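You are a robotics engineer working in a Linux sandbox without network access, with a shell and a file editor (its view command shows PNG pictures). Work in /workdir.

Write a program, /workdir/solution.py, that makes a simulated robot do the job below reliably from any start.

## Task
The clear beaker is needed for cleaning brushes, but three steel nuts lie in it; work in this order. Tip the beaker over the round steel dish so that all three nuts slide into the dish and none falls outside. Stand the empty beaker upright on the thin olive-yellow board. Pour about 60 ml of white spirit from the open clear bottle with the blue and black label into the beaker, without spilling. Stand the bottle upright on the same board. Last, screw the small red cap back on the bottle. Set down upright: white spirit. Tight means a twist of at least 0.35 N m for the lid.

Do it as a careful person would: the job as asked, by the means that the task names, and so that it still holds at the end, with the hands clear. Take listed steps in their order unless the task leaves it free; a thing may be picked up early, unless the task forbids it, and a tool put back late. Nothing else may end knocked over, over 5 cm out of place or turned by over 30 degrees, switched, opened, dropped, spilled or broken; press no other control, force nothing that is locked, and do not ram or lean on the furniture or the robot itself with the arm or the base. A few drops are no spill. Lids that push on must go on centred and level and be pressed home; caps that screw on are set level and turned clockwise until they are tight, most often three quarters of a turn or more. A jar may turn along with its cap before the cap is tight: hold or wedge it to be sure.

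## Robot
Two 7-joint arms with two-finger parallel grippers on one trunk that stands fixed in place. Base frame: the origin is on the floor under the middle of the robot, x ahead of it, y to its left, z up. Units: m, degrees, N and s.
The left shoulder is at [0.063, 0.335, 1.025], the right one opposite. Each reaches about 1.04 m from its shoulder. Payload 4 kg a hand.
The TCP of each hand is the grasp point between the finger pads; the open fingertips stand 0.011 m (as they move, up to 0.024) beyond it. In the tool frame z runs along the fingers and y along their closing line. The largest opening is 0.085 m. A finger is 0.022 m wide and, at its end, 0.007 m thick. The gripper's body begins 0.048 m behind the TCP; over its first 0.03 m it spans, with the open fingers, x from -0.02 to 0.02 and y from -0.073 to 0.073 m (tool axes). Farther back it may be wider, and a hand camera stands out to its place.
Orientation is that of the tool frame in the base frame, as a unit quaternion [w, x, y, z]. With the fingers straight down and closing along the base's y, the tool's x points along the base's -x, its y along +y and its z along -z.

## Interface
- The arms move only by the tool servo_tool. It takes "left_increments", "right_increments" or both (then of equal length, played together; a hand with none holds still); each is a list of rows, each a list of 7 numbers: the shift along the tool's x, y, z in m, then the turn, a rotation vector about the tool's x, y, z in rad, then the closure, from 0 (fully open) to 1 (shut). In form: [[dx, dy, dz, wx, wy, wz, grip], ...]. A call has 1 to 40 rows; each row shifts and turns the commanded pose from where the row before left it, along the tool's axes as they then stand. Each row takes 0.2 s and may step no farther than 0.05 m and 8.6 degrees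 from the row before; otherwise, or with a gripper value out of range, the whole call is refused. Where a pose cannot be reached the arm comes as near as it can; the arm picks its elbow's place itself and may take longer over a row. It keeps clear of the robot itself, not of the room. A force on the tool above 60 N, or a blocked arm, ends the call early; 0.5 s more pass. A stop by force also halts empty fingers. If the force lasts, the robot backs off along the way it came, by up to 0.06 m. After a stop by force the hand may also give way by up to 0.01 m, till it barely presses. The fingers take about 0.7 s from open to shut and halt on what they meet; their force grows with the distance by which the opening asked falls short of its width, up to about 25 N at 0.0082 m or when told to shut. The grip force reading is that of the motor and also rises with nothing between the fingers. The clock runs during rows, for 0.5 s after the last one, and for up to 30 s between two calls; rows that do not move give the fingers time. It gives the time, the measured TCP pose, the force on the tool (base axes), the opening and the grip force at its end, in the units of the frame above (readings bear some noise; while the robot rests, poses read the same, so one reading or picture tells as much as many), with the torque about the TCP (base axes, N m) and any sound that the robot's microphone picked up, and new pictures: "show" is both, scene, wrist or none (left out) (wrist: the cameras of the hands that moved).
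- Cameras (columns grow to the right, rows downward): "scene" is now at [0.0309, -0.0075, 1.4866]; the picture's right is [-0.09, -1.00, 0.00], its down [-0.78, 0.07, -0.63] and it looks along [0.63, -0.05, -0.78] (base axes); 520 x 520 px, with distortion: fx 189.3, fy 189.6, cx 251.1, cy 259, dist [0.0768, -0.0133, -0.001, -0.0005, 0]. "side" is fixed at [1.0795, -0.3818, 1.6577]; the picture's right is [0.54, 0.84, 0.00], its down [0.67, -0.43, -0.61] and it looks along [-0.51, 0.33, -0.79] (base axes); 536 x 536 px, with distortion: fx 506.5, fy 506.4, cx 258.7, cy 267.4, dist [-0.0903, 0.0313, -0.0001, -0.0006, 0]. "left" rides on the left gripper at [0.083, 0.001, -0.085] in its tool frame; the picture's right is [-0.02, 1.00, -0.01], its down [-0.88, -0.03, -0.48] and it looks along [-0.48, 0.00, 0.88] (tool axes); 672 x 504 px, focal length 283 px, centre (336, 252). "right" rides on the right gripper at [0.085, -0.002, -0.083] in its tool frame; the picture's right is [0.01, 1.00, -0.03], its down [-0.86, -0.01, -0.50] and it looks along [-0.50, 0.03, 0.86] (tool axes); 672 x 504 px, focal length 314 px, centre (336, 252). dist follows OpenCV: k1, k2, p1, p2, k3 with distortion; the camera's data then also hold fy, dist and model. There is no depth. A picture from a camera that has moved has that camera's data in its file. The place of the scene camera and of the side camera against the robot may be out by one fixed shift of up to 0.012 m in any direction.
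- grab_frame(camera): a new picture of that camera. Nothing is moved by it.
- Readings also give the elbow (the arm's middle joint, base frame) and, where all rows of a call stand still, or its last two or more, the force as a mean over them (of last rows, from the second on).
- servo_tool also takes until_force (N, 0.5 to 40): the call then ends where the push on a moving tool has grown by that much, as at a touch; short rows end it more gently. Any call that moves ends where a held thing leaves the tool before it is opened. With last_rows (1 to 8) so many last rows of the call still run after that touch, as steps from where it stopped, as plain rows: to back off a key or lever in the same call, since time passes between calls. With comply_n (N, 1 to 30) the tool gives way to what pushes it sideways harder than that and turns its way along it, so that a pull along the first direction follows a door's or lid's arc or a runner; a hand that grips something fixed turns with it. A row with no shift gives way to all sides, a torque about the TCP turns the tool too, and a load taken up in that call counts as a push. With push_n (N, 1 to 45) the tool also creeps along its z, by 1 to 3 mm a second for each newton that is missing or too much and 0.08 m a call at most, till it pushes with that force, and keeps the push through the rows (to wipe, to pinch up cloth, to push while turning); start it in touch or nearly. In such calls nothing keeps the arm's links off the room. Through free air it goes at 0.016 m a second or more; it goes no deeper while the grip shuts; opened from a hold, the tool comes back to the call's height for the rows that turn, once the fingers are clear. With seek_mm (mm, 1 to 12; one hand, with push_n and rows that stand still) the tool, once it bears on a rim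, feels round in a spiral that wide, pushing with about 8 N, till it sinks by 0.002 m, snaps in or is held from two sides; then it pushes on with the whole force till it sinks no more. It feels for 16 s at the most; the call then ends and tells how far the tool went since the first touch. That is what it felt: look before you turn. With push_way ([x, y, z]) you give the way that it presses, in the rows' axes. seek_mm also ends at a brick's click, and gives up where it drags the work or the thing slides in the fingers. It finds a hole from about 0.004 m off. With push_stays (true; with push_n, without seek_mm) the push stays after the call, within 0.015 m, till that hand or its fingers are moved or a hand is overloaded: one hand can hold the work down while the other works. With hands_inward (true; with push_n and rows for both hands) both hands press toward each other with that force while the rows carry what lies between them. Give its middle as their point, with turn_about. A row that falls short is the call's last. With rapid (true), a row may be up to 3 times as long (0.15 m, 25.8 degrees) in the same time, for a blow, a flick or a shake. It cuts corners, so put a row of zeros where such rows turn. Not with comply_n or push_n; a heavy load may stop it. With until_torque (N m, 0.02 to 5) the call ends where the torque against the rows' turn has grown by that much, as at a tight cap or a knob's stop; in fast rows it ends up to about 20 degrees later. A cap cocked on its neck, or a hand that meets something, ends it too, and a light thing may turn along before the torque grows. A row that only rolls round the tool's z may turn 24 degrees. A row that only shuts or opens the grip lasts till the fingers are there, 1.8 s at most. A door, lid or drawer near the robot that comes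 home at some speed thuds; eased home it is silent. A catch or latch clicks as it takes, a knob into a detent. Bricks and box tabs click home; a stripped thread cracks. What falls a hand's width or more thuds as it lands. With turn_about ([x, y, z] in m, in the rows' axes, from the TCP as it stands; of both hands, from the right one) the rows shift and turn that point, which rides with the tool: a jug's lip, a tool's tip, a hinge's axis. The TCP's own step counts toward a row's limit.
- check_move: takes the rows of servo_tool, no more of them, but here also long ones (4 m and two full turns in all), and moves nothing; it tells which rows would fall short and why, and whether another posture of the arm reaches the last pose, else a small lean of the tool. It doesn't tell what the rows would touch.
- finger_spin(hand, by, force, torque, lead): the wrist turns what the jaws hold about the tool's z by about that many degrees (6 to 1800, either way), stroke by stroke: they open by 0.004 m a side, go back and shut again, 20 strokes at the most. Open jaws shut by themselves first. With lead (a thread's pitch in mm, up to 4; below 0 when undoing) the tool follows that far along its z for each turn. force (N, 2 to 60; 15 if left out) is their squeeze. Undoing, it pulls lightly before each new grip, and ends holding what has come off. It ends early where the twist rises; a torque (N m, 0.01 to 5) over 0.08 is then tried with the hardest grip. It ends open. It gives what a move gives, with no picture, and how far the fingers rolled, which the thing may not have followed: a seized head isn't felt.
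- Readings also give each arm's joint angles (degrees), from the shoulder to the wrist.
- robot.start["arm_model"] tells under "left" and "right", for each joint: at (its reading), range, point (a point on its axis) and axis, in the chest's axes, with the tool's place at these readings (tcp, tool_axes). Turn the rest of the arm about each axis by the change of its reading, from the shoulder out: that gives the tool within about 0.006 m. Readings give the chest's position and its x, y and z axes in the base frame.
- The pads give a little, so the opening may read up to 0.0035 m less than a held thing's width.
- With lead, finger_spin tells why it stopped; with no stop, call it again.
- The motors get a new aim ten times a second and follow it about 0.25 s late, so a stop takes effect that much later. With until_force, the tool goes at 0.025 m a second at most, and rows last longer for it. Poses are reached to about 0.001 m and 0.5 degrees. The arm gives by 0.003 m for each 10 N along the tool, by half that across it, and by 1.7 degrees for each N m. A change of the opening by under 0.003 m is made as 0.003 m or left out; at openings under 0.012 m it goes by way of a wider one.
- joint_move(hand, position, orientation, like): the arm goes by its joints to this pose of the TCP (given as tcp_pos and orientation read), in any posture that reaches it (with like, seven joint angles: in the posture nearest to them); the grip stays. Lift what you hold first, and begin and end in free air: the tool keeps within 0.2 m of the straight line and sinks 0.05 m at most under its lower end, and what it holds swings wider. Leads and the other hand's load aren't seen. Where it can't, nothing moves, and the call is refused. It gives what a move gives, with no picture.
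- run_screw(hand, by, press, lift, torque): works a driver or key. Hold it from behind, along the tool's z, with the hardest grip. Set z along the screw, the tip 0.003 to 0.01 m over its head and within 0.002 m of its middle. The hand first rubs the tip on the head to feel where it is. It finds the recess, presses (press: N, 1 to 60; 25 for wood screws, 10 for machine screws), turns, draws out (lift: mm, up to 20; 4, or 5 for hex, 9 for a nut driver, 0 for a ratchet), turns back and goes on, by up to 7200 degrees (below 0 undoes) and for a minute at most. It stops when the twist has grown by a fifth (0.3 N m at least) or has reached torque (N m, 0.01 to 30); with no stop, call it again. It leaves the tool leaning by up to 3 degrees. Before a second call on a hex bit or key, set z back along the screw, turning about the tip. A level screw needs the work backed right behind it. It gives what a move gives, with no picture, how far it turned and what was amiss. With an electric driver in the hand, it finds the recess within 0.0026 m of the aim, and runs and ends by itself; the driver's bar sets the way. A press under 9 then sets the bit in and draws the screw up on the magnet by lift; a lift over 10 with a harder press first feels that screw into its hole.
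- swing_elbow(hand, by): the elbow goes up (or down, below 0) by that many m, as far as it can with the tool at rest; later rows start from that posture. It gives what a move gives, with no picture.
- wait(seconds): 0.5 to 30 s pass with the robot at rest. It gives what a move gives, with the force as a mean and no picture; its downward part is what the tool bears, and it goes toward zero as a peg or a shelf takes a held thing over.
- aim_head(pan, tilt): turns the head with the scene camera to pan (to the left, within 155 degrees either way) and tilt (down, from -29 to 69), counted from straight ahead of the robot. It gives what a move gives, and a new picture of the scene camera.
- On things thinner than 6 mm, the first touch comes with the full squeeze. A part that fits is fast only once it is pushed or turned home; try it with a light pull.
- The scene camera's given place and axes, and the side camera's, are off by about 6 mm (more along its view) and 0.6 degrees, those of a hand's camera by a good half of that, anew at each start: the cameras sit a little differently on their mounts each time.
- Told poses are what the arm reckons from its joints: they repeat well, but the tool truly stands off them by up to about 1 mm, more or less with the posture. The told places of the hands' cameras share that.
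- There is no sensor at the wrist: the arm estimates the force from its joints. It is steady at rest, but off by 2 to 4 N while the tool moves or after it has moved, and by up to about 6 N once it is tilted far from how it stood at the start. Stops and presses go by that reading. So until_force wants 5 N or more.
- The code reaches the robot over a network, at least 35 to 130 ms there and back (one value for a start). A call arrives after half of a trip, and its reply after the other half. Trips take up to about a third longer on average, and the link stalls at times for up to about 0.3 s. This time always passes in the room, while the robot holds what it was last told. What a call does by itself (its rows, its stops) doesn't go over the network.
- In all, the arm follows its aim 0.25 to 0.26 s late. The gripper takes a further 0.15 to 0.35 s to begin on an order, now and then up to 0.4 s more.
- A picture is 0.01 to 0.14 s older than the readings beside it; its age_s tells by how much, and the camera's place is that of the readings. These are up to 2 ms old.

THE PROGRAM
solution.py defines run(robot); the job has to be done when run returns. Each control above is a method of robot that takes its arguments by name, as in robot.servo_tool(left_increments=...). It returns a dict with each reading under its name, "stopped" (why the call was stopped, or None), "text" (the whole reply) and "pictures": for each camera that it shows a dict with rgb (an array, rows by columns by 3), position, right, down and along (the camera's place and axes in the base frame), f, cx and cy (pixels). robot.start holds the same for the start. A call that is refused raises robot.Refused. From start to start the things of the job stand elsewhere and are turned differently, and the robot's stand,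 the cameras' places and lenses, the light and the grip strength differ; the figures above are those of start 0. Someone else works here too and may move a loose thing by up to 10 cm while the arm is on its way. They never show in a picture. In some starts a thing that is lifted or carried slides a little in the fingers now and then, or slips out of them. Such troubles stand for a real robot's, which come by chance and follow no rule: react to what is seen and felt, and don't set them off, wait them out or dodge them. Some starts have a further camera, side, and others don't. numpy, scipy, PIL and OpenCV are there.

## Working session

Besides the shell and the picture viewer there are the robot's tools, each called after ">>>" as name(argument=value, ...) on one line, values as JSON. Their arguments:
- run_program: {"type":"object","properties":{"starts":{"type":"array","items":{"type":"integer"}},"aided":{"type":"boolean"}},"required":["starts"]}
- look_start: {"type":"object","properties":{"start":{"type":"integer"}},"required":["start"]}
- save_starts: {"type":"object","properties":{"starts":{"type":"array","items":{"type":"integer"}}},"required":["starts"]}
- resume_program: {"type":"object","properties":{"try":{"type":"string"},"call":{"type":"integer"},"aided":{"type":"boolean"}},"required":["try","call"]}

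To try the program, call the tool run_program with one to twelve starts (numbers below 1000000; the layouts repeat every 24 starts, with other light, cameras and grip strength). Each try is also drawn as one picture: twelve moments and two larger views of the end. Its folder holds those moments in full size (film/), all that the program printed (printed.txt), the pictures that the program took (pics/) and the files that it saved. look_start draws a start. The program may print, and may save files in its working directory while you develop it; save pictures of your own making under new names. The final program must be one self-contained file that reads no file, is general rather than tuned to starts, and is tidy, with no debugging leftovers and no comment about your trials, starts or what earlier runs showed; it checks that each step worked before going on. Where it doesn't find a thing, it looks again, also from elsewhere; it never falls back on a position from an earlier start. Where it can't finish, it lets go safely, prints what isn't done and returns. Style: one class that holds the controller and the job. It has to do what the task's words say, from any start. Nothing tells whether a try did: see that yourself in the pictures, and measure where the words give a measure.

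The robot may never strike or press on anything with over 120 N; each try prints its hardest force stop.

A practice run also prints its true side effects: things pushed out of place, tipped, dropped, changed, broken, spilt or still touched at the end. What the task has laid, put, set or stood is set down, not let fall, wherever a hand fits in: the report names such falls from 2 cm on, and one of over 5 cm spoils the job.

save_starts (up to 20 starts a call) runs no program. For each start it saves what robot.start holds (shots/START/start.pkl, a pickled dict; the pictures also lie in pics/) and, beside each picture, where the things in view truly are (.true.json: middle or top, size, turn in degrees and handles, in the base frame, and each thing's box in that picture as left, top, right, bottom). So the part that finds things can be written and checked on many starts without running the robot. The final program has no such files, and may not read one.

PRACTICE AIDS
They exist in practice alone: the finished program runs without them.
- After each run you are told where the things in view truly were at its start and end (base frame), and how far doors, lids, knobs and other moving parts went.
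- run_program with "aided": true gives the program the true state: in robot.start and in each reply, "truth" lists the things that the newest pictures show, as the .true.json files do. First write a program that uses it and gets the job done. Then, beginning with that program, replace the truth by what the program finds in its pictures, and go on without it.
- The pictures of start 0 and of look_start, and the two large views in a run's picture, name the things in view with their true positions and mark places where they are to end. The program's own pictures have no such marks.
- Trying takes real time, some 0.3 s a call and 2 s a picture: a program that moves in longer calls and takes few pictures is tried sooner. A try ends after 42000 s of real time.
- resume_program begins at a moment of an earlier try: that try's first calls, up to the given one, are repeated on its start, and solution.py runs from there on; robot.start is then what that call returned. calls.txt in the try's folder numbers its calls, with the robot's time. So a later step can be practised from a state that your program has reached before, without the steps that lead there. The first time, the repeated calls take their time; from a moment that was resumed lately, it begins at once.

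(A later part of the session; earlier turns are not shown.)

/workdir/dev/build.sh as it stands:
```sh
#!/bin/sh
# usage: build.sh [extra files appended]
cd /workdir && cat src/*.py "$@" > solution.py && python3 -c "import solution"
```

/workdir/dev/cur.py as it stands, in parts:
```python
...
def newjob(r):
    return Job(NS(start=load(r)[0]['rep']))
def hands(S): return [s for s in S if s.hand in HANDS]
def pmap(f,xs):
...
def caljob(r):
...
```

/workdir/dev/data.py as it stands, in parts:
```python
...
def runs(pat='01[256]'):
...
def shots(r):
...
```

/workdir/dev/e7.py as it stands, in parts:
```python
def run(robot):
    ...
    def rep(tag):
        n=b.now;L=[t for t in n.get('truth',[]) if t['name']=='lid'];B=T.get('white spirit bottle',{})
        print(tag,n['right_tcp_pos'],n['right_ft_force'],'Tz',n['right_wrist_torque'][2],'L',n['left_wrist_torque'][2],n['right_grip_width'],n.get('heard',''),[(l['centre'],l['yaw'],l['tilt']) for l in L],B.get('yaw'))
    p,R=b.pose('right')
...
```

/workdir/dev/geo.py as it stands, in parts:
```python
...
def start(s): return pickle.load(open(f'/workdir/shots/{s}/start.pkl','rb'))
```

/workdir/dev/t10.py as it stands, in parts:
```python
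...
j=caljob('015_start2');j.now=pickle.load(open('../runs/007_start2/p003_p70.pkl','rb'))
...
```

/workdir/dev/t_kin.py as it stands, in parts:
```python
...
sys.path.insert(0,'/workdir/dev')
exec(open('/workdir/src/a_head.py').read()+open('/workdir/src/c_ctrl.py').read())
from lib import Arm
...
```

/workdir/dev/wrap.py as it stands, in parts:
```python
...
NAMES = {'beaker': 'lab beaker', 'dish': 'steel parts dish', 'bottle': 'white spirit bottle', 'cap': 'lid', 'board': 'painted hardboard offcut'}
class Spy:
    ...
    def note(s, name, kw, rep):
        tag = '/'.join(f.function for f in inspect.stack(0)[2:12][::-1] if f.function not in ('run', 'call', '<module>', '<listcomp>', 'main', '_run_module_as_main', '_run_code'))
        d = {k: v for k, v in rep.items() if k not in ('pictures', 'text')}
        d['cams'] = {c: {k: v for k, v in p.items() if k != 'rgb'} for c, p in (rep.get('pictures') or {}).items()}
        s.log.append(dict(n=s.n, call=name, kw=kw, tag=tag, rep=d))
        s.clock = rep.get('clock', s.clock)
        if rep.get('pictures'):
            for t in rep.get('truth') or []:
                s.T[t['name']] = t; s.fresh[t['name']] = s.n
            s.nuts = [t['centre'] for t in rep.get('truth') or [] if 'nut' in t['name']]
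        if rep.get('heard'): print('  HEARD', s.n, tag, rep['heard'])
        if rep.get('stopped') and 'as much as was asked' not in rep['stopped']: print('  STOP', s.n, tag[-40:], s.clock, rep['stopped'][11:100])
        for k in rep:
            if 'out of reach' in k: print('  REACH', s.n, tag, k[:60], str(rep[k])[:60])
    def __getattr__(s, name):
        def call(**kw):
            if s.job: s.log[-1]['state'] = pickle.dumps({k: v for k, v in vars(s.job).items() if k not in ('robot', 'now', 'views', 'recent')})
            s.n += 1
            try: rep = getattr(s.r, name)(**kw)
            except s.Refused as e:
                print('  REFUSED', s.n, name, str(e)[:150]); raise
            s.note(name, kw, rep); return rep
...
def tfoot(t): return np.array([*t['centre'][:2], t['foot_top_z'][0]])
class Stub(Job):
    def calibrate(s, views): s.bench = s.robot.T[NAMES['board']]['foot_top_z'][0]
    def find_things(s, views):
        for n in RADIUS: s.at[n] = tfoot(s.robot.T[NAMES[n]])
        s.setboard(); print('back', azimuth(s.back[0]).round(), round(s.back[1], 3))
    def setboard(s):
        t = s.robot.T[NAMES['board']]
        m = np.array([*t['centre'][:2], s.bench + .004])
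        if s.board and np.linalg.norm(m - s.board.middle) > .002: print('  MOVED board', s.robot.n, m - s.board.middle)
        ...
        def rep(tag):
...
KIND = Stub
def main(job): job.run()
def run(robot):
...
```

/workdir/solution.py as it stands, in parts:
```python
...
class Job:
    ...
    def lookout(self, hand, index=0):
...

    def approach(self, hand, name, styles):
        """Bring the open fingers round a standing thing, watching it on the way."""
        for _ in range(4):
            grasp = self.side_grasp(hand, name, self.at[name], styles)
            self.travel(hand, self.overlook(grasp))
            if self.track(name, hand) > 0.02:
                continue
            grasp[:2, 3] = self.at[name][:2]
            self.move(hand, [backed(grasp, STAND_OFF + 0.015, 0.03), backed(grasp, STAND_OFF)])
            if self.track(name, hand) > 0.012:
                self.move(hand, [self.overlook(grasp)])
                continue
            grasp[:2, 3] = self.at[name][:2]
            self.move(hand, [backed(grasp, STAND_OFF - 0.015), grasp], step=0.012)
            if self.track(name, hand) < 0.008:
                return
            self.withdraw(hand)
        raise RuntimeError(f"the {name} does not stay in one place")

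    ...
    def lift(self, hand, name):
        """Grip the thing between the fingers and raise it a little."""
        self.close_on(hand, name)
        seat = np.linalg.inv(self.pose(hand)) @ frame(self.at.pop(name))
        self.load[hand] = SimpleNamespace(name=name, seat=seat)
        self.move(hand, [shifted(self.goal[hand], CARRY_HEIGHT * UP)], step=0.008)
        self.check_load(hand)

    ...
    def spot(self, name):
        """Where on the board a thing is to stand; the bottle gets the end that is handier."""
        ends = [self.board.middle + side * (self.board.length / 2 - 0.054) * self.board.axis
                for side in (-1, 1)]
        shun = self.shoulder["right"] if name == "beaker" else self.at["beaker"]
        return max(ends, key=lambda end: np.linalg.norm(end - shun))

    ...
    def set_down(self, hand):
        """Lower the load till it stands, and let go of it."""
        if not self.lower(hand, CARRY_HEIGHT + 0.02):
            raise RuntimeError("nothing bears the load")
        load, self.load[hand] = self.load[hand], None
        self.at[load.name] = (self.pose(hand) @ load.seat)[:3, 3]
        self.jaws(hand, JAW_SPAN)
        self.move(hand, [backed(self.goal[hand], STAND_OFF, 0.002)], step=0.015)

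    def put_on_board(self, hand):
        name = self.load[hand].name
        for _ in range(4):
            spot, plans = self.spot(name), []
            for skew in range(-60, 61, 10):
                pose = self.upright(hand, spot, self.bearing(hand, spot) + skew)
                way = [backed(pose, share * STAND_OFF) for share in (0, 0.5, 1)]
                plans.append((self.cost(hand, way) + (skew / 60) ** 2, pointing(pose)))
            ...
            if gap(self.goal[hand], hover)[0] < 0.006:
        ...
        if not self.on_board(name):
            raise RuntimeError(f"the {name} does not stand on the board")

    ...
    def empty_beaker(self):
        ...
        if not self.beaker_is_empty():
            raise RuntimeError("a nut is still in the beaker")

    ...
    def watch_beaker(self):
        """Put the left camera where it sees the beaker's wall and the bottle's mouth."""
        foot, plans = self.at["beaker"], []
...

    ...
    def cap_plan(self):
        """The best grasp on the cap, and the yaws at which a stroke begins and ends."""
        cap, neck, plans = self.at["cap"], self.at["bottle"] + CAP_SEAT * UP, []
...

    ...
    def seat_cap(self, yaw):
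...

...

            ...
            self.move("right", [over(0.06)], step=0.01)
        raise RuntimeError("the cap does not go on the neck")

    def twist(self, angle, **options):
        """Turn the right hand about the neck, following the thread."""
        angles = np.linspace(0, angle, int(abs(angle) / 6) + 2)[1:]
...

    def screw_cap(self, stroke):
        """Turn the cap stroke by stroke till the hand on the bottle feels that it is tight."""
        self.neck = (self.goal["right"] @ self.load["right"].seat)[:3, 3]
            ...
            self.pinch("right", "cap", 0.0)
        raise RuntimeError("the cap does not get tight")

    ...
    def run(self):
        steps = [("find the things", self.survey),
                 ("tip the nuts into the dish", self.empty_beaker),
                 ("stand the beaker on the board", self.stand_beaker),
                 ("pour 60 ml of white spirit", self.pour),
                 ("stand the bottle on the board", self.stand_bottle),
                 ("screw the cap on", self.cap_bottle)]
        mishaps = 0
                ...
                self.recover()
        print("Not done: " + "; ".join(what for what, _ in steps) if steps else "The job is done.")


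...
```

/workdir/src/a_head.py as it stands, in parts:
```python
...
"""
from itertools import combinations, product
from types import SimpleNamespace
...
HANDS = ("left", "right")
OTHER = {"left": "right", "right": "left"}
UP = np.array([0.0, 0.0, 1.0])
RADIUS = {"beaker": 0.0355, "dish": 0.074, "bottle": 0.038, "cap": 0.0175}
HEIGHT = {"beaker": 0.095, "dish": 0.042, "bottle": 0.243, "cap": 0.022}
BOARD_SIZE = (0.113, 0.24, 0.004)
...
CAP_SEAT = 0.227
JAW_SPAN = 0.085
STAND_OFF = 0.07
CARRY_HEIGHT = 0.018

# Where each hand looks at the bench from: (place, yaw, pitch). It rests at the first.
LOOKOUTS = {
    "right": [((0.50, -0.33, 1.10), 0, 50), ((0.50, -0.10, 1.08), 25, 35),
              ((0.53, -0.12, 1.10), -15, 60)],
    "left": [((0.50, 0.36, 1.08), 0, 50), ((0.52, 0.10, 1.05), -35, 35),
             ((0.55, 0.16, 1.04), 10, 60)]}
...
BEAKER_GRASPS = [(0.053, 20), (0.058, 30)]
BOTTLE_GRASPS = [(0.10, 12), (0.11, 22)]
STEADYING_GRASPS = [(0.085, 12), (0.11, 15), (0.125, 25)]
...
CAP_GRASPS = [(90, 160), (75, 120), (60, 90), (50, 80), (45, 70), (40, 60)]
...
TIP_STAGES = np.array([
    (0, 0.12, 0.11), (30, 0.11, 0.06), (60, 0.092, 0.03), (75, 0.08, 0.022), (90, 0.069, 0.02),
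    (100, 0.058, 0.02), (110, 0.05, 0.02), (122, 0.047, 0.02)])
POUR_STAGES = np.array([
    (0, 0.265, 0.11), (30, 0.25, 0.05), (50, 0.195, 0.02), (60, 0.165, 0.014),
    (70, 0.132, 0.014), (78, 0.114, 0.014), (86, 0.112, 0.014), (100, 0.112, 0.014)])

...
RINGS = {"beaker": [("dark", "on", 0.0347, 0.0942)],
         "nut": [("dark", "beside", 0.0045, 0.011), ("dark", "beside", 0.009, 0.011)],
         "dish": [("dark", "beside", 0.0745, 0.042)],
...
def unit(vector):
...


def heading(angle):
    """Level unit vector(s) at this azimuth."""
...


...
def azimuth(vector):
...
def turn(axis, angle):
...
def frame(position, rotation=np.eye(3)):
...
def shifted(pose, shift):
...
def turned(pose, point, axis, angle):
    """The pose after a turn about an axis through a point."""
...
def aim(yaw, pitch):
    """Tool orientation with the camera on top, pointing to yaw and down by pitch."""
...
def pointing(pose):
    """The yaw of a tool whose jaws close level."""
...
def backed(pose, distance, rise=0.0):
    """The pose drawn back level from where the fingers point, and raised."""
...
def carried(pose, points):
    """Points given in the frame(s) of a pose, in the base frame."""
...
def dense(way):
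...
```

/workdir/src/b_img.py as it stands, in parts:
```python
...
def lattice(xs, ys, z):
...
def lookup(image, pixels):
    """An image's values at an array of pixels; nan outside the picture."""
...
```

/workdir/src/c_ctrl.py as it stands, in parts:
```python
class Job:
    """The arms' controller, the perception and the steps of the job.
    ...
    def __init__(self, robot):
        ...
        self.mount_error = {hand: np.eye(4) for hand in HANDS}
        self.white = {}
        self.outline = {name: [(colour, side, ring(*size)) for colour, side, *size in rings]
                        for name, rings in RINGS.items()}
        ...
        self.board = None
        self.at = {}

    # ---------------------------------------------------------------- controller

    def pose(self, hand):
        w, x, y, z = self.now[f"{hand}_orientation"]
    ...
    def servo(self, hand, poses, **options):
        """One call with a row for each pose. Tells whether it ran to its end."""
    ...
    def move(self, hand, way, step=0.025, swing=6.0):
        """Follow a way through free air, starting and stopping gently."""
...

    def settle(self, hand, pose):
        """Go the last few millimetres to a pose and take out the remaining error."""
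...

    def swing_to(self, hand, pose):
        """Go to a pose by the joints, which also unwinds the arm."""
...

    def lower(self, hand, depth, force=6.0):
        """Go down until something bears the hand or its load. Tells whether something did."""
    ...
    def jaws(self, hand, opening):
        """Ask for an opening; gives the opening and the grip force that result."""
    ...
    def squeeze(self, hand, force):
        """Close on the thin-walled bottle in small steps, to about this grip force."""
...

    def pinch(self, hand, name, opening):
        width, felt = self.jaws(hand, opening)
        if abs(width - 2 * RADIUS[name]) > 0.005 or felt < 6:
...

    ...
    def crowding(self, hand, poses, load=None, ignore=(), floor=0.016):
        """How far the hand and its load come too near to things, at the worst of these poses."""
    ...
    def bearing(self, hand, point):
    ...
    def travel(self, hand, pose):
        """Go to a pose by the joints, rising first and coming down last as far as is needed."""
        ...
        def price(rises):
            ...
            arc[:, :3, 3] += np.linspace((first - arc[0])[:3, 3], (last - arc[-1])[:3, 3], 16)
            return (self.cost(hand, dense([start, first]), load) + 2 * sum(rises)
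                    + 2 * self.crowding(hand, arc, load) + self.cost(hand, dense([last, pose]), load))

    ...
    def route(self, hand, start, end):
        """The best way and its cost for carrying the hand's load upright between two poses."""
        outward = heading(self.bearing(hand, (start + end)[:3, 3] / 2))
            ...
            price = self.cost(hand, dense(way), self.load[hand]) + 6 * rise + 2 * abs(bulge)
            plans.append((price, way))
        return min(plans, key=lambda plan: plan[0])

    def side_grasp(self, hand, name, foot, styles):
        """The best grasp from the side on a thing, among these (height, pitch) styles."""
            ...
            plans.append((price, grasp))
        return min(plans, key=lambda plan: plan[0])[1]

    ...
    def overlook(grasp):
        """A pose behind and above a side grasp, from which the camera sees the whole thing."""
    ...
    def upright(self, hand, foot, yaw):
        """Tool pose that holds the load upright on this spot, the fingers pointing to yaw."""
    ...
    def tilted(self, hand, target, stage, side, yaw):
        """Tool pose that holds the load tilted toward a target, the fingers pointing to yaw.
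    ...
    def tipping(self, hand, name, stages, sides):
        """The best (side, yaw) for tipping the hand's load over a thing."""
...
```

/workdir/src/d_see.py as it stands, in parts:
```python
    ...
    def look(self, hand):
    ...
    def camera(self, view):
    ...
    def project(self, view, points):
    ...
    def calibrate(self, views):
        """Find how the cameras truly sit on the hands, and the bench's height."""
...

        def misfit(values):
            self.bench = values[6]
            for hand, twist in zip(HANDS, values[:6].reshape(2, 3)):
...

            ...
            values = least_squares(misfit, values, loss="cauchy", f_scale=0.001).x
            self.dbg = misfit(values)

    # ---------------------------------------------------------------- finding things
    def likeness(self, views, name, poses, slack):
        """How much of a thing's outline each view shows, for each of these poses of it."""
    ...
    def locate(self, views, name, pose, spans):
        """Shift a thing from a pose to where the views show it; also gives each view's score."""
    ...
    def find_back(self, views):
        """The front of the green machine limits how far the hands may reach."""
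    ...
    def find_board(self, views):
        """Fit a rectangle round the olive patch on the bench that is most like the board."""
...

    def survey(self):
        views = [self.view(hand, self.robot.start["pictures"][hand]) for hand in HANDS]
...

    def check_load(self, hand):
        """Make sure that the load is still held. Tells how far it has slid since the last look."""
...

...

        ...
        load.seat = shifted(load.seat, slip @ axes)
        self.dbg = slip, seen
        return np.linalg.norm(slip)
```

View /tmp/a.png

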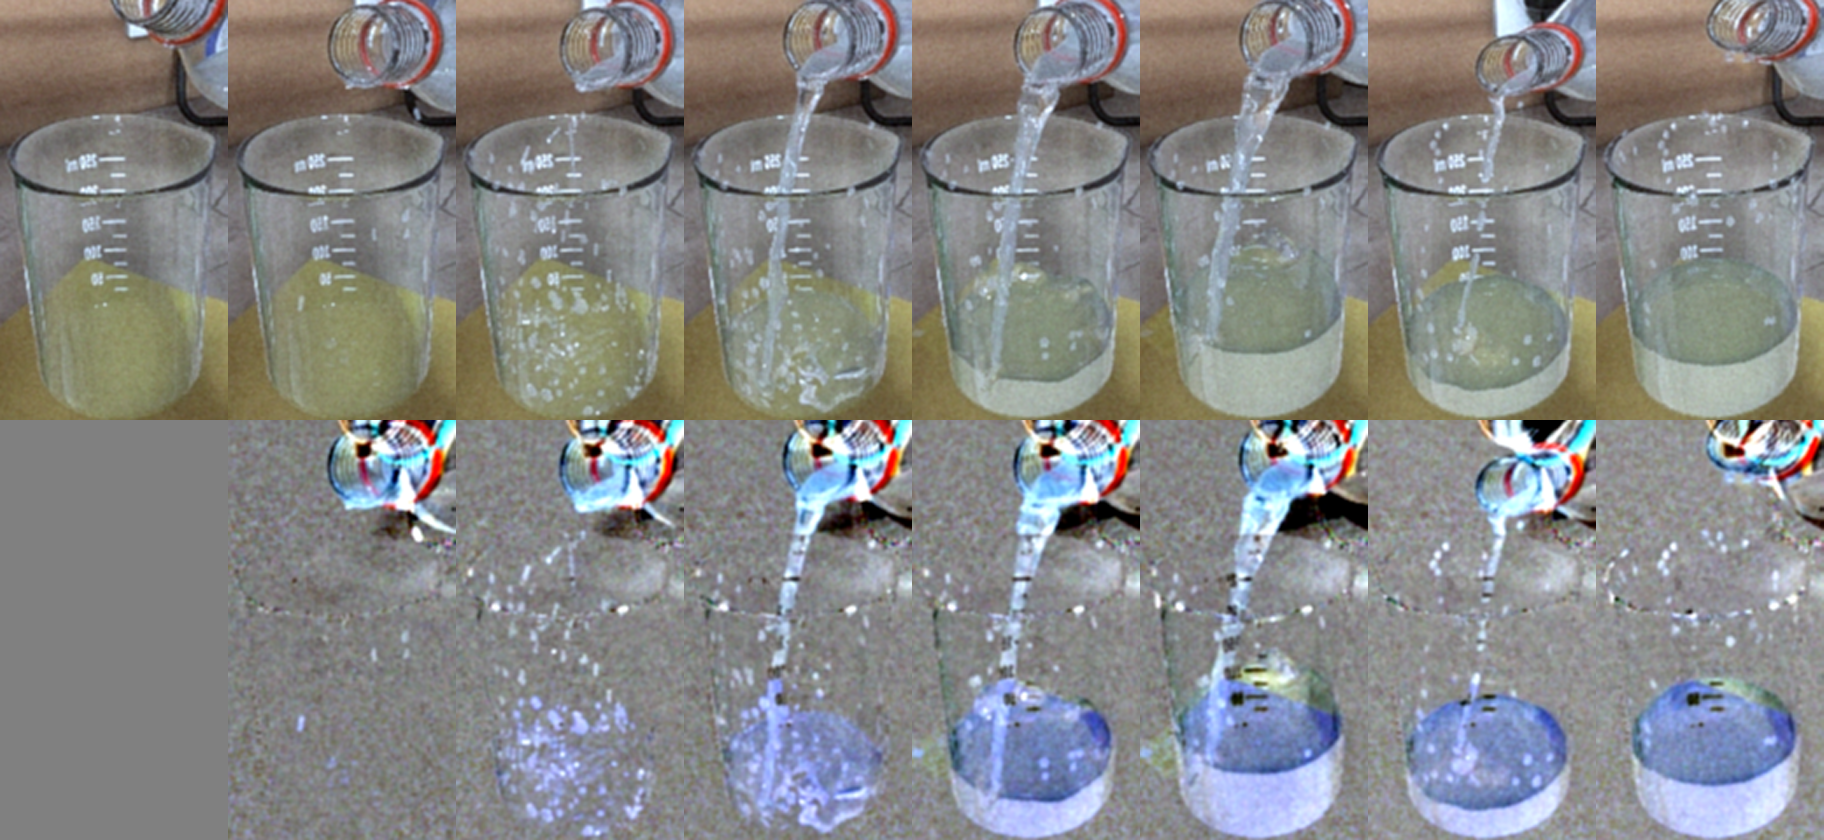

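```bash
cd /workdir && python3 - <<'EOF'
p='src/a_head.py';s=open(p).read()
s=s.replace("CARRY_HEIGHT = 0.018\n",'''CARRY_HEIGHT = 0.032

DOSE = 60
ML_PER_METRE = 3330
AFTERFLOW_TIME = 0.65
''')
s=s.replace("(0, 0.12, 0.11), (30, 0.11, 0.06)","(0, 0.128, 0.11), (30, 0.113, 0.06)")
s=s.replace('''(0, 0.265, 0.11), (30, 0.25, 0.05), (50, 0.195, 0.02), (60, 0.165, 0.014),
    (70, 0.132, 0.014), (78, 0.114, 0.014), (86, 0.112, 0.014), (100, 0.112, 0.014)''','''(0, 0.272, 0.11), (30, 0.255, 0.05), (50, 0.197, 0.02), (60, 0.165, 0.013),
    (70, 0.132, 0.009), (78, 0.117, 0.008), (86, 0.113, 0.008), (100, 0.112, 0.008)''')
s=s.replace('("dark", "beside", 0.009, 0.011)','("dark", "beside", 0.0095, 0.011)')
open(p,'w').write(s)

p='src/c_ctrl.py';s=open(p).read()
s=s.replace('''        self.at = {}
''','''        self.at = {}
        self.missing = None
        self.stroke = None
        self.cap_grip = None
''')
s=s.replace('''        """The best way and its cost for carrying''','''        """The best way for carrying''')
s=s.replace('''            plans.append((price, way))
        return min(plans, key=lambda plan: plan[0])
''','''            plans.append((price, way))
        return cheapest(plans)
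''').replace("return min(plans, key=lambda plan: plan[0])[1]","return cheapest(plans)")
s=s.replace('''            return (self.cost(hand, dense([start, first]), load) + 2 * sum(rises)
                    + 2 * self.crowding(hand, arc, load) + self.cost(hand, dense([last, pose]), load))''','''            ends = sum(self.cost(hand, dense(leg), load) for leg in ([start, first], [last, pose]))
            return ends + 2 * sum(rises) + 2 * self.crowding(hand, arc, load)''')
a=s.index('    def settle');b=s.index('    def swing_to');s=s[:a]+s[b:]
open(p,'w').write(s)

p='src/a_head.py';s=open(p).read()
s+='''

def cheapest(plans):
    """The choice with the least cost among (cost, choice) pairs."""
    cost, choice = min(plans, key=lambda plan: plan[0])
    if cost > 60:
        raise RuntimeError("there is no room for the arm")
    return choice
'''
open(p,'w').write(s)

p='src/d_see.py';s=open(p).read()
a=s.index('    def survey');b=s.index('    def check_load')
s=s[:a]+'''    def lookout(self, hand, index=0, focus=None):
        """A pose from which a hand overlooks the bench, or looks at one place on it."""
        place, yaw, pitch = LOOKOUTS[hand][index]
        if focus is not None:
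            sight = unit(focus - place)
            yaw = np.clip(azimuth(sight), -55, 55)
            pitch = np.clip(np.degrees(np.arcsin(-sight[2])) - 15, 20, 55)
        return frame(place, aim(yaw, pitch))

    def look_around(self, focus=None):
        """Views from all lookouts of the free hands."""
        free, views = [hand for hand in LOOKOUTS if self.load[hand] is None], []
        go = self.swing_to if self.back is None else self.travel
        for hand in free:
            go(hand, self.lookout(hand))
        for hand, index in product(free, (1, 2, 0)):
            go(hand, self.lookout(hand, index, focus))
            views.append(self.look(hand))
        return views

    def find(self, name, views, near=None):
        """Search for a thing near a place, or else all over the bench."""
        if name == "board":
            self.find_board(views)
            return
        middle, spans = ([0.7, 0.05], (0.26, 0.62)) if near is None else (near[:2], (0.2, 0.2))
        place, scores = self.locate(views, name, frame([*middle, self.bench]), spans)
        if np.sort(scores)[-2] < 0.25:
            raise LookupError(f"the {name} is not in sight")
        self.at[name] = place

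    def survey(self):
        """Find the bench and all things; look again from elsewhere for what isn't seen."""
        views = self.first_views + self.look_around()
        self.calibrate(views)
        self.find_back(views)
        for name in ("board", *RADIUS):
            try:
                self.find(name, views)
            except LookupError:
                self.find(name, [view for side in (-0.3, 0.4)
                                 for view in self.look_around(np.array([0.7, side, self.bench]))])

    def spotted(self, name, place, views):
        """Where a thing is that should be at this place. The last view is the newest."""
        found, scores = self.locate(views, name, frame(place), (0.008, 0.008))
        rival = self.locate(views[-1:], name, frame(place), (0.11, 0.11))[1][0]
        if scores[-1] < max(0.15, rival / 1.6):
            self.missing = name, place
            raise LookupError(f"the {name} is not where it was")
        return found

    def track(self, name, views):
        self.at[name] = self.spotted(name, self.at[name], views)

    def find_neck(self, views, pose):
        """How far the bottle's neck is from where it would be with the bottle in this pose."""
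        place, scores = self.locate(views, "collar", pose, (0.016, 0.016))
        if scores.max() < 0.1:
            raise LookupError("the bottle's neck is not in sight")
        return place - pose[:3, 3]

'''+s[b:]
s=s.replace('''        self.dbg = slip, seen
''','').replace("            self.dbg = misfit(values)\n","            misfit(values)\n")
s+='''
    def beaker_is_empty(self):
        view = self.look("left")
        places = lattice(*[np.arange(-25, 26) / 1000] * 2, 0)
        places = places[np.linalg.norm(places, axis=-1) < 0.025]
        poses = view.tool @ self.load["left"].seat @ frame(places)
        return self.likeness([view], "nut", poses, 0.0003).max() < 0.46

    def gauge(self, view):
        """The millilitres in the beaker, and how bluish its bottom is.

        The first drops lay a bluish film on the olive board; more liquid shows as a pale band
        on the beaker's front wall.
        """
        foot, heights = self.at["beaker"], np.arange(-0.01, 0.07, 0.0002)
        front = azimuth(self.camera(view)[:3, 3] - foot) + np.linspace(-50, 50, 51)
        wall = foot + 0.033 * heading(front) + heights[:, None, None] * UP
        colours = np.log(lookup(view.rgb, self.project(view, wall)) + 8)
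        haze = np.mean((colours[..., 2] - colours[..., 0])[(heights > 0.005) & (heights < 0.035)])
        steps = 10 * gaussian_filter1d(colours @ [0.25, 0.25, 0.5], 4, axis=0, order=1)
        steps = np.sort(steps, axis=1)[:, 12:-12].mean(axis=1)
        low = np.argmax(steps[heights < 0.009])
        high = low + np.argmin(steps[low:])
        banded = min(steps[low], -steps[high]) > 0.08
        return banded * ML_PER_METRE * (heights[high] - heights[low]), haze
'''
open(p,'w').write(s)
p='src/c_ctrl.py';s=open(p).read()
s=s.replace('''        self.white = {}
''','''        self.first_views = [self.view(hand, robot.start["pictures"][hand]) for hand in HANDS]
        self.white = {}
''')
open(p,'w').write(s)
EOF
cat > src/e_job.py <<'EOF'

    # ---------------------------------------------------------------- handling

    def approach(self, hand, name, styles):
        """Bring the open fingers round a standing thing, watching it on the way."""
        grasp = self.side_grasp(hand, name, self.at[name], styles)
        grip, views = shifted(grasp, -self.at[name]), []
        self.travel(hand, self.overlook(grasp))
        for way, step in (([(STAND_OFF + 0.015, 0.03), (STAND_OFF, 0)], 0.025),
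                          ([(STAND_OFF - 0.012, 0), (0, 0)], 0.012)):
            views.append(self.look(hand))
            self.track(name, views)
            grasp = shifted(grip, self.at[name])
            self.move(hand, [backed(grasp, *offsets) for offsets in way], step=step)

    def withdraw(self, hand):
        """Open the fingers and take them from round a thing: up if they point down, else back."""
        grasp = self.goal[hand]
        if grasp[2, 2] < -0.6:
            self.jaws(hand, max(self.opening[hand], 0.062))
            self.move(hand, [shifted(grasp, 0.06 * UP)], step=0.015)
            self.jaws(hand, JAW_SPAN)
        else:
            self.jaws(hand, JAW_SPAN)
            self.move(hand, [backed(grasp, STAND_OFF), self.overlook(grasp)], step=0.018)

    def close_on(self, hand, name):
        if name == "bottle":
            self.squeeze(hand, 14)
        else:
            self.pinch(hand, name)
        across = self.goal[hand][:3, 1]
        self.at[name] += across * (across @ (self.pose(hand)[:3, 3] - self.at[name]))

    def lift(self, hand, name):
        """Grip the thing between the fingers and raise it a little."""
        self.close_on(hand, name)
        origin = frame(self.at.pop(name))
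        self.load[hand] = SimpleNamespace(name=name, origin=origin, slid=0.0, way_back=[],
                                          seat=np.linalg.inv(self.pose(hand)) @ origin)
        self.guide(hand, [shifted(origin, CARRY_HEIGHT * UP)], step=0.01)

    def guide(self, hand, way, step=0.02):
        """Move the load through these poses of its own, and make up for a slide in the fingers."""
        load = self.load[hand]
        self.move(hand, way @ np.linalg.inv(load.seat), step=step, swing=5)
        slide = self.check_load(hand)
        if slide:
            load.slid += slide
            self.move(hand, way[-1:] @ np.linalg.inv(load.seat), step=0.01)

    def carry(self, hand, pose):
        """Carry the load upright to where this tool pose would hold it, looking at it often."""
        way = dense(self.route(hand, self.goal[hand], pose)) @ self.load[hand].seat
        for part in np.array_split(way, len(way) // 10 + 1):
            self.guide(hand, part)

    def take(self, hand, name, styles):
        if self.load[hand] is None:
            self.approach(hand, name, styles)
            self.lift(hand, name)

    def set_down(self, hand):
        """Lower the load from its carrying height till it stands, and let go of it."""
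        self.move(hand, [shifted(self.goal[hand], (0.014 - CARRY_HEIGHT) * UP)], step=0.01)
        if not self.lower(hand, 0.034):
            raise RuntimeError("nothing bears the load")
        load, self.load[hand] = self.load[hand], None
        self.at[load.name] = (self.pose(hand) @ load.seat)[:3, 3]
        self.jaws(hand, JAW_SPAN)

    def put_back(self, hand):
        load = self.load[hand]
        self.carry(hand, shifted(load.origin, CARRY_HEIGHT * UP) @ np.linalg.inv(load.seat))
        self.set_down(hand)
        self.withdraw(hand)

    def spot(self, name):
        """Where on the board a thing is to stand; the bottle gets the end that is handier."""
        ends = [self.board.middle + side * (self.board.length / 2 - 0.054) * self.board.axis
                for side in (-1, 1)]
        shun = self.shoulder["right"] if name == "beaker" else self.at["beaker"]
        return max(ends, key=lambda end: np.linalg.norm(end - shun))

    def on_board(self, name):
        offset = self.at[name] - self.board.middle
        along, across = abs(offset @ self.board.axis), abs(offset @ np.cross(UP, self.board.axis))
        return max(along - self.board.length / 2, across - self.board.width / 2) < -0.035

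    def put_on_board(self, hand):
        name, plans = self.load[hand].name, []
        spot = self.spot(name)
        for skew in range(-60, 61, 10):
            pose = self.upright(hand, spot, self.bearing(hand, spot) + skew)
            way = [backed(pose, share * STAND_OFF) for share in (0, 0.5, 1)]
            plans.append((self.cost(hand, way) + (skew / 60) ** 2, pose))
        self.carry(hand, shifted(cheapest(plans), (CARRY_HEIGHT - BOARD_SIZE[2]) * UP))
        self.board.middle = self.spotted("board", self.board.middle, [self.look(OTHER[hand])])
        drift = (self.spot(name) - spot) * [1, 1, 0]
        if np.linalg.norm(drift) > 0.008:
            self.carry(hand, shifted(self.goal[hand], drift))
        self.set_down(hand)
        self.move(hand, [backed(self.goal[hand], STAND_OFF, 0.002)], step=0.015)
        self.track(name, [self.look(hand)])
        self.move(hand, [backed(self.goal[hand], 0.02, 0.03)])
        if not self.on_board(name):
            raise RuntimeError(f"the {name} does not stand on the board")

    def bring_over(self, hand, name, stages, sides):
        """Carry the load to a receiver and tilt it to 60 degrees; gives the style of tipping."""
        load, target = self.load[hand], self.at[name]
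        style = self.tipping(hand, name, stages, sides)
        self.carry(hand, self.tilted(hand, target, stages[0], *style))
        self.track(name, [self.look("left")])
        if not self.slid_far(hand):
            way = [self.tilted(hand, self.at[name], stage, *style)
                   for stage in stages if stage[0] <= 60] @ load.seat
            load.way_back = way[::-1]
            self.guide(hand, way)
        if self.slid_far(hand):
            raise RuntimeError(f"the {load.name} has slid too far in the fingers")
        self.spotted(name, self.at[name], [self.look("left")])
        return style

    def slid_far(self, hand):
        return self.load[hand].slid > HEIGHT[self.load[hand].name] / 9

    def straighten(self, hand):
        """Take a tilted load back upright by the way that it came."""
        load = self.load[hand]
        cosine = (self.goal[hand] @ load.seat)[2, 2]
        way, load.way_back = [pose for pose in load.way_back if pose[2, 2] > cosine + 0.01], []
        if way:
            self.guide(hand, way)

    # ---------------------------------------------------------------- the beaker

    def empty_beaker(self):
        self.take("left", "beaker", BEAKER_GRASPS)
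        style = self.bring_over("left", "dish", TIP_STAGES, (50, -50, 60, -60, 40, -40))
        way = [self.tilted("left", self.at["dish"], stage, *style) for stage in TIP_STAGES]
        self.move("left", way[3:5], swing=5)
        self.move("left", way[5:], swing=2)
        self.now = self.robot.wait(seconds=0.5)
        self.move("left", way[:1:-1], step=0.02)
        self.straighten("left")
        if not self.beaker_is_empty():
            raise RuntimeError("a nut is still in the beaker")

    def stand_beaker(self):
        self.take("left", "beaker", BEAKER_GRASPS)
        self.put_on_board("left")

    # ---------------------------------------------------------------- the white spirit

    def watch_beaker(self):
        """Put the left camera where it sees the beaker's wall and the bottle's mouth."""
        foot, plans = self.at["beaker"], []
        for skew in range(-40, 21, 10):
            pose = backed(frame(foot, aim(self.bearing("left", foot) + skew, 5)), 0.10, 0.075)
            plans.append((self.cost("left", [pose]) + ((skew + 10) / 40) ** 2, pose))
        self.travel("left", cheapest(plans))
        self.track("beaker", [self.look("left")])

    def meter(self, tilt, pose_at):
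        """Tilt on till the dose, with what is still on its way, has run; then tilt back."""
        readings, onset = [], None
        while tilt < POUR_STAGES[-1, 0] and (onset is None or len(readings) < onset + 12):
            readings.append((self.now["clock"], *self.gauge(self.look("left"))))
            seconds, gain, _ = np.subtract(readings[-1], readings[-3:][0])
            _, poured, haze = np.subtract(readings[-1], readings[0])
            if onset is None and (haze > 0.04 or poured > 4):
                onset = len(readings)
            time_left = (DOSE - readings[-1][1]) / max(gain / (seconds + 1e-6), 0.5)
            if time_left < AFTERFLOW_TIME + 0.7:
                time.sleep(max(time_left - AFTERFLOW_TIME, 0))
                break
            if time_left < 3.5:
                self.now = self.robot.wait(seconds=0.5)
                continue
            tilts = tilt + np.array([0.75, 1.5] if onset is None and time_left > 40 else [0.7])
            tilt = tilts[-1]
            if not self.servo("right", [pose_at(each) for each in tilts]):
                break
        self.servo("right", [pose_at(tilt - back) for back in (4, 9, 13, 15)])
        return tilt

    def pour(self):
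        self.watch_beaker()
        self.take("right", "bottle", BOTTLE_GRASPS)
        style = self.bring_over("right", "beaker", POUR_STAGES, (70, 80, 60, 50))
        target, tilt = self.at["beaker"].copy(), 65

        def pose_at(angle):
            stage = [np.interp(angle, POUR_STAGES[:, 0], column) for column in POUR_STAGES.T]
            return self.tilted("right", target, stage, *style)

        for _ in range(3):
            self.move("right", [pose_at(tilt)], swing=2)
            target -= self.find_neck([self.look("left")], shifted(
                pose_at(tilt), self.at["beaker"] - target) @ self.load["right"].seat)
            self.move("right", [pose_at(tilt)], step=0.005)
            tilt = self.meter(tilt, pose_at) - 5
            self.now = self.robot.wait(seconds=0.5)
            amount = self.gauge(self.look("left"))[0]
            if not 0 < amount < DOSE - 8:
                break
        self.straighten("right")
        print(f"The beaker holds about {amount:.0f} ml.")

    def stand_bottle(self):
        self.travel("left", self.lookout("left", 1))
        self.take("right", "bottle", BOTTLE_GRASPS)
        self.put_on_board("right")

    # ---------------------------------------------------------------- the cap

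    def cap_plan(self):
        """The best grasp on the cap, and the yaws at which a stroke begins and ends."""
        cap, neck, plans = self.at["cap"], self.at["bottle"] + CAP_SEAT * UP, []
        for rank, (pitch, stroke) in enumerate(CAP_GRASPS):
            sine, cosine = np.sin(np.radians(pitch)), np.cos(np.radians(pitch))
            tool = frame([-0.012 * cosine, 0, 0.004 + 0.023 * sine + 0.011 * cosine], aim(0, pitch))
            picks, strokes = [], []
            for skew in range(-90, 91, 15):
                grasp = frame(cap, turn(UP, self.bearing("right", cap) + skew)) @ tool
                way = [grasp, shifted(grasp, 0.05 * UP), shifted(grasp, 0.11 * UP)]
                picks.append((self.cost("right", way, ignore=["cap"], floor=0) + (skew / 90) ** 2,
                              grasp))
                yaws = self.bearing("right", neck) + skew + np.linspace(stroke, -stroke, 5) / 2
                way = [frame(neck, turn(UP, yaw)) @ tool for yaw in yaws]
                strokes.append((self.cost("right", way, ignore=["bottle"]) + (skew / 90) ** 2,
                                yaws[[0, -1]]))
            pick, swing = (min(each, key=lambda plan: plan[0]) for each in (picks, strokes))
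            plans.append((pick[0] + swing[0] + 0.3 * rank, (pick[1], swing[1])))
        return cheapest(plans)

    def take_cap(self):
        grasp, self.stroke = self.cap_plan()
        grip, views = shifted(grasp, -self.at["cap"]), []
        self.travel("right", shifted(grasp, 0.11 * UP))
        self.opening["right"] = 0.062
        for heights, step in (([0.03], 0.02), ([0.02, 0], 0.008)):
            views.append(self.look("right"))
            self.track("cap", views)
            self.move("right", [shifted(grip, self.at["cap"] + each * UP) for each in heights], step)
        self.track("cap", views + [self.look("right")])
        self.lift("right", "cap")

    def seat_cap(self):
        """Set the cap level on the neck, whose place is taken from two views beside it."""
        def over(clearance):
            foot = self.at["bottle"] + (CAP_SEAT + clearance) * UP
            return self.upright("right", foot, self.stroke[0])

        def seated():
            return abs(self.pose("right")[2, 3] - over(0)[2, 3]) < 0.008

        self.travel("right", over(0.055))
        for _ in range(4):
            self.check_load("right")
            behind, views = backed(over(0.055), 0.01 + 0.05 * over(0)[2, 0]), []
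            for side in (0.03, -0.03):
                self.move("right", [shifted(behind, side * behind[:3, 1])])
                views.append(self.look("right"))
            self.at["bottle"] += self.find_neck(views, frame(self.at["bottle"]))
            self.move("right", [over(0.045), over(0.024)], step=0.012)
            if self.lower("right", 0.034, force=7):
                if not seated():
                    down = self.goal["right"][:3, :3].T @ -UP
                    self.servo("right", [self.goal["right"]] * 2, push_n=7, seek_mm=4,
                               push_way=down.tolist())
                    self.goal["right"] = self.pose("right")
                if seated():
                    cap = (self.goal["right"] @ self.load["right"].seat)[:3, 3]
                    self.at["bottle"][:2], self.load["right"] = cap[:2], None
                    self.cap_grip = shifted(self.goal["right"], -self.at["bottle"])
                    return
            self.move("right", [over(0.055)], step=0.01)
        self.put_back("right")
        raise RuntimeError("the cap does not go on the neck")

    def twist(self, angle, **options):
        """Turn the right hand about the neck, following the thread."""
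        angles = np.linspace(0, angle, int(abs(angle) / 6) + 2)[1:]
        poses = [shifted(turned(self.goal["right"], self.at["bottle"], UP, each),
                         each / 360 * 0.003 * UP) for each in angles]
        self.servo("right", poses, **options)

    def screw_cap(self):
        """Turn the cap stroke by stroke till the hand on the bottle feels that it is tight."""
        begin, end = self.stroke
        parts = int(np.ceil((begin - end) / 45))
        for _ in range(int(900 / (begin - end))):
            idle = self.now["left_wrist_torque"][2]
            for _ in range(parts):
                self.twist((end - begin) / parts, until_torque=1.2)
                if idle - self.now["left_wrist_torque"][2] > 0.42:
                    return
            self.jaws("right", 0.048)
            self.twist((begin - pointing(self.goal["right"]) + 90) % 360 - 90)
            self.pinch("right", "cap")
        raise RuntimeError("the cap does not get tight")

    def cap_bottle(self):
        if self.load["right"] is None:
            self.travel("right", self.lookout("right"))
        self.approach("left", "bottle", STEADYING_GRASPS)
        self.close_on("left", "bottle")
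        if self.cap_grip is None:
            if self.load["right"] is None:
                self.take_cap()
            self.seat_cap()
        else:
            self.travel("right", shifted(self.cap_grip, self.at["bottle"] + 0.06 * UP))
            self.move("right", [shifted(self.cap_grip, self.at["bottle"])], step=0.012)
            self.pinch("right", "cap")
        self.screw_cap()
        self.withdraw("right")
        self.withdraw("left")

    # ---------------------------------------------------------------- the whole job

    def step_back(self):
        """Take the hands clear and see that both things still stand on the board."""
        self.travel("right", self.lookout("right", 0, self.board.middle))
        self.travel("left", self.lookout("left", 0, self.board.middle))
        views = [self.look(hand) for hand in HANDS]
        for name in ("beaker", "bottle"):
            self.at[name], scores = self.locate(views, name, frame(self.at[name]), (0.016, 0.016))
            if scores.max() < 0.2 or not self.on_board(name):
                raise RuntimeError(f"the {name} is no longer seen on the board")

    def recover(self):
        """After a mishap: right the loads, free the hands and find what has gone astray."""
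        for hand in reversed(HANDS):
            load = self.load[hand]
            if load is not None and self.holds(hand):
                self.straighten(hand)
                continue
            if load is not None:
                place = np.append((self.pose(hand) @ load.seat)[:2, 3], self.bench)
                self.at[load.name], self.missing, self.load[hand] = place, (load.name, place), None
            if self.opening[hand] < JAW_SPAN or self.back and self.crowding(hand, self.goal[hand][None]):
                self.withdraw(hand)
        if self.missing:
            name, place = self.missing
            self.find(name, self.look_around(place), place)
            self.missing = None
        for hand in HANDS:
            if self.load[hand] is not None and self.slid_far(hand):
                self.put_back(hand)

    def holds(self, hand):
        width, felt = self.jaws(hand, self.opening[hand])
        return felt > 5 and width > 1.5 * RADIUS[self.load[hand].name]

    def attempt(self, what, action, *arguments):
        """Carry out an action; tells whether it worked."""
        try:
            action(*arguments)
        except (LookupError, RuntimeError, self.robot.Refused) as trouble:
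            print(f"Could not {what}: {trouble}")
            return False
        return True

    def run(self):
        steps = [("find the things", self.survey),
                 ("tip the nuts into the dish", self.empty_beaker),
                 ("stand the beaker on the board", self.stand_beaker),
                 ("pour 60 ml of white spirit", self.pour),
                 ("stand the bottle on the board", self.stand_bottle),
                 ("screw the cap on", self.cap_bottle),
                 ("check the result", self.step_back)]
        mishaps = 0
        while steps and mishaps < 5:
            if self.attempt(*steps[0]):
                steps, mishaps = steps[1:], 0
                continue
            mishaps += 1
            if not any(self.attempt("recover", self.recover) for _ in range(3)):
                break
        for hand in HANDS:
            if self.load[hand] is not None:
                self.attempt("put the load back", self.put_back, hand)
        print("Not done: " + "; ".join(what for what, _ in steps) if steps else "The job is done.")


def run(robot):
    Job(robot).run()
EOF
sed -i 's/^from itertools import/import time\nfrom itertools import/' src/a_head.py
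python3 - <<'EOF'
p='/workdir/src/c_ctrl.py';s=open(p).read()
s=s.replace('''    def pinch(self, hand, name, opening):
        width, felt = self.jaws(hand, opening)''','''    def pinch(self, hand, name):
        width, felt = self.jaws(hand, 0.0)''')
open(p,'w').write(s)
p='/workdir/dev/cur.py';s=open(p).read()
s=s.replace("return Job(NS(start=load(r)[0]['rep']))","d=load(r)[0]['rep'];d['pictures']={h:dict(d['cams'][h],rgb=np.zeros((2,2,3))) for h in HANDS};return Job(NS(start=d))")
open(p,'w').write(s)
EOF
cd dev; sed -i 's/^for f in \[F\[0\]\]+F.*/for f in F+G: print("%s %.0f %.3f"%(f[-13:-9],*j.gauge(V(f))),end=" | ") if j.at.update(beaker=p) is None else 0\nfor f in F[:1]:/' t10.py; python3 t10.py; cat > t_glob.py <<'EOF'
from cur import *
def one(r):
    S=hands(shots(r));j=caljob(r);V=survey(j,S);o=[];t=time.time()
    for n in RADIUS:
        T=[foot(s.T[n]) for s in S if n in s.T][0]
        try: j.find(n,V)
        except LookupError as e: print(r,e);j.at[n]=T
        p=j.at[n];o.append([np.linalg.norm((p-T)[:2])*1e3,(p-T)[2]*1e3,np.sort(j.likeness(V,n,frame(p)[None],.0003)[:,0])[-2],time.time()-t])
    return o
O=np.array(pmap(one,runs()))
for i,n in enumerate(RADIUS): print(n,O[:,i].min(0).round(2),O[:,i].max(0).round(2))
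EOF
python3 t_glob.py 2>&1 | tail
```

```text
[ 0.667  -0.0854  0.7571] [0.3475]
_p70 0 -0.515 | _p72 0 -0.513 | _p74 0 -0.511 | _p76 0 -0.515 | _p78 0 -0.514 | _p80 0 -0.515 | _p82 0 -0.511 | _p84 0 -0.423 | _p86 0 -0.302 | _p88 60 -0.276 | _p90 103 -0.268 | 1_h0 38 -0.289 | 2_h1 49 -0.277 | 3_h2 65 -0.271 | 4_h3 66 -0.276 | 5_h4 69 -0.269 | 6_h5 71 -0.274 | 7_h6 75 -0.271 | 8_h7 81 -0.269 | 9_h8 82 -0.270 | 0_h9 82 -0.272 | _h10 83 -0.269 | _h11 84 -0.274 | back 86 -0.271 | rest 87 -0.270 | beaker [ 0.59 -3.27  0.47  1.64] [3.47 0.17 0.77 1.87]
dish [ 0.41 -5.1   0.68  3.27] [4.87 0.96 0.89 3.75]
bottle [ 0.08 -2.85  0.39  7.87] [4.08 2.84 0.58 8.62]
cap [ 0.09 -4.7   0.42 12.56] [ 4.57  1.87  0.43 13.53]
```

```bash
cd /workdir/dev; cp wrap.py wrap_stub.py; python3 - <<'EOF'
s=open('wrap.py').read()
s=s.replace("('robot', 'now', 'views', 'recent')","('robot', 'now', 'first_views')")
a=s.index('class Stub');b=s.index('def main')
s=s[:a]+'''class Watch(Job):
    DRY = False
    def truth(s, name):
        return s.robot.T[NAMES[name]] if s.robot.fresh.get(NAMES[name]) == s.robot.n else None
    def track(s, name, views):
        Job.track(s, name, views); t = s.truth(name)
        if t and (np.linalg.norm(s.at[name] - tfoot(t)) > .007 or t['tilt'] > 2): print('  OFF', name, s.robot.n, ((s.at[name] - tfoot(t)) * 1e3).round(), t['tilt'])
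    def check_load(s, hand):
        d = Job.check_load(s, hand); L = s.load[hand]; t = s.truth(L.name); e = np.zeros(3)
        if t: e = np.array(t['centre']) - carried(s.pose(hand) @ L.seat, HEIGHT[L.name] / 2 * UP[None])[0]
        if d > .004 or np.linalg.norm(e) > .007: print('  SLID', L.name, s.robot.n, round(d * 1e3), 'err', (e * 1e3).round())
        return d
    def find_neck(s, views, pose):
        d = Job.find_neck(s, views, pose); print(' neck', s.robot.n, (d * 1e3).round(1)); return d
    def gauge(s, view):
        g = Job.gauge(s, view); P = s.pose('right') @ s.load['right'].seat
        s.robot.log[-1]['gauge'] = (s.now['clock'], np.degrees(np.arccos(P[2, 2])), *g); return g
    def meter(s, tilt, pose_at):
        return tilt + 5 if s.DRY else Job.meter(s, tilt, pose_at)
    def servo(s, hand, poses, **o):
        if 'seek_mm' in o: print(' seek', s.robot.n)
        return Job.servo(s, hand, poses, **o)
KIND = Watch
'''+s[b:]
s=s.replace("if rep.get('stopped') and 'as much as was asked' not in rep['stopped']:","if rep.get('stopped') and 'as much as was asked' not in rep['stopped'] and 'squeeze' not in tag:")
open('wrap.py','w').write(s)
open('dry.py','w').write("Watch.DRY = True\n")
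EOF
./build.sh dev/wrap.py dev/dry.py
```

```text
(no output)
```

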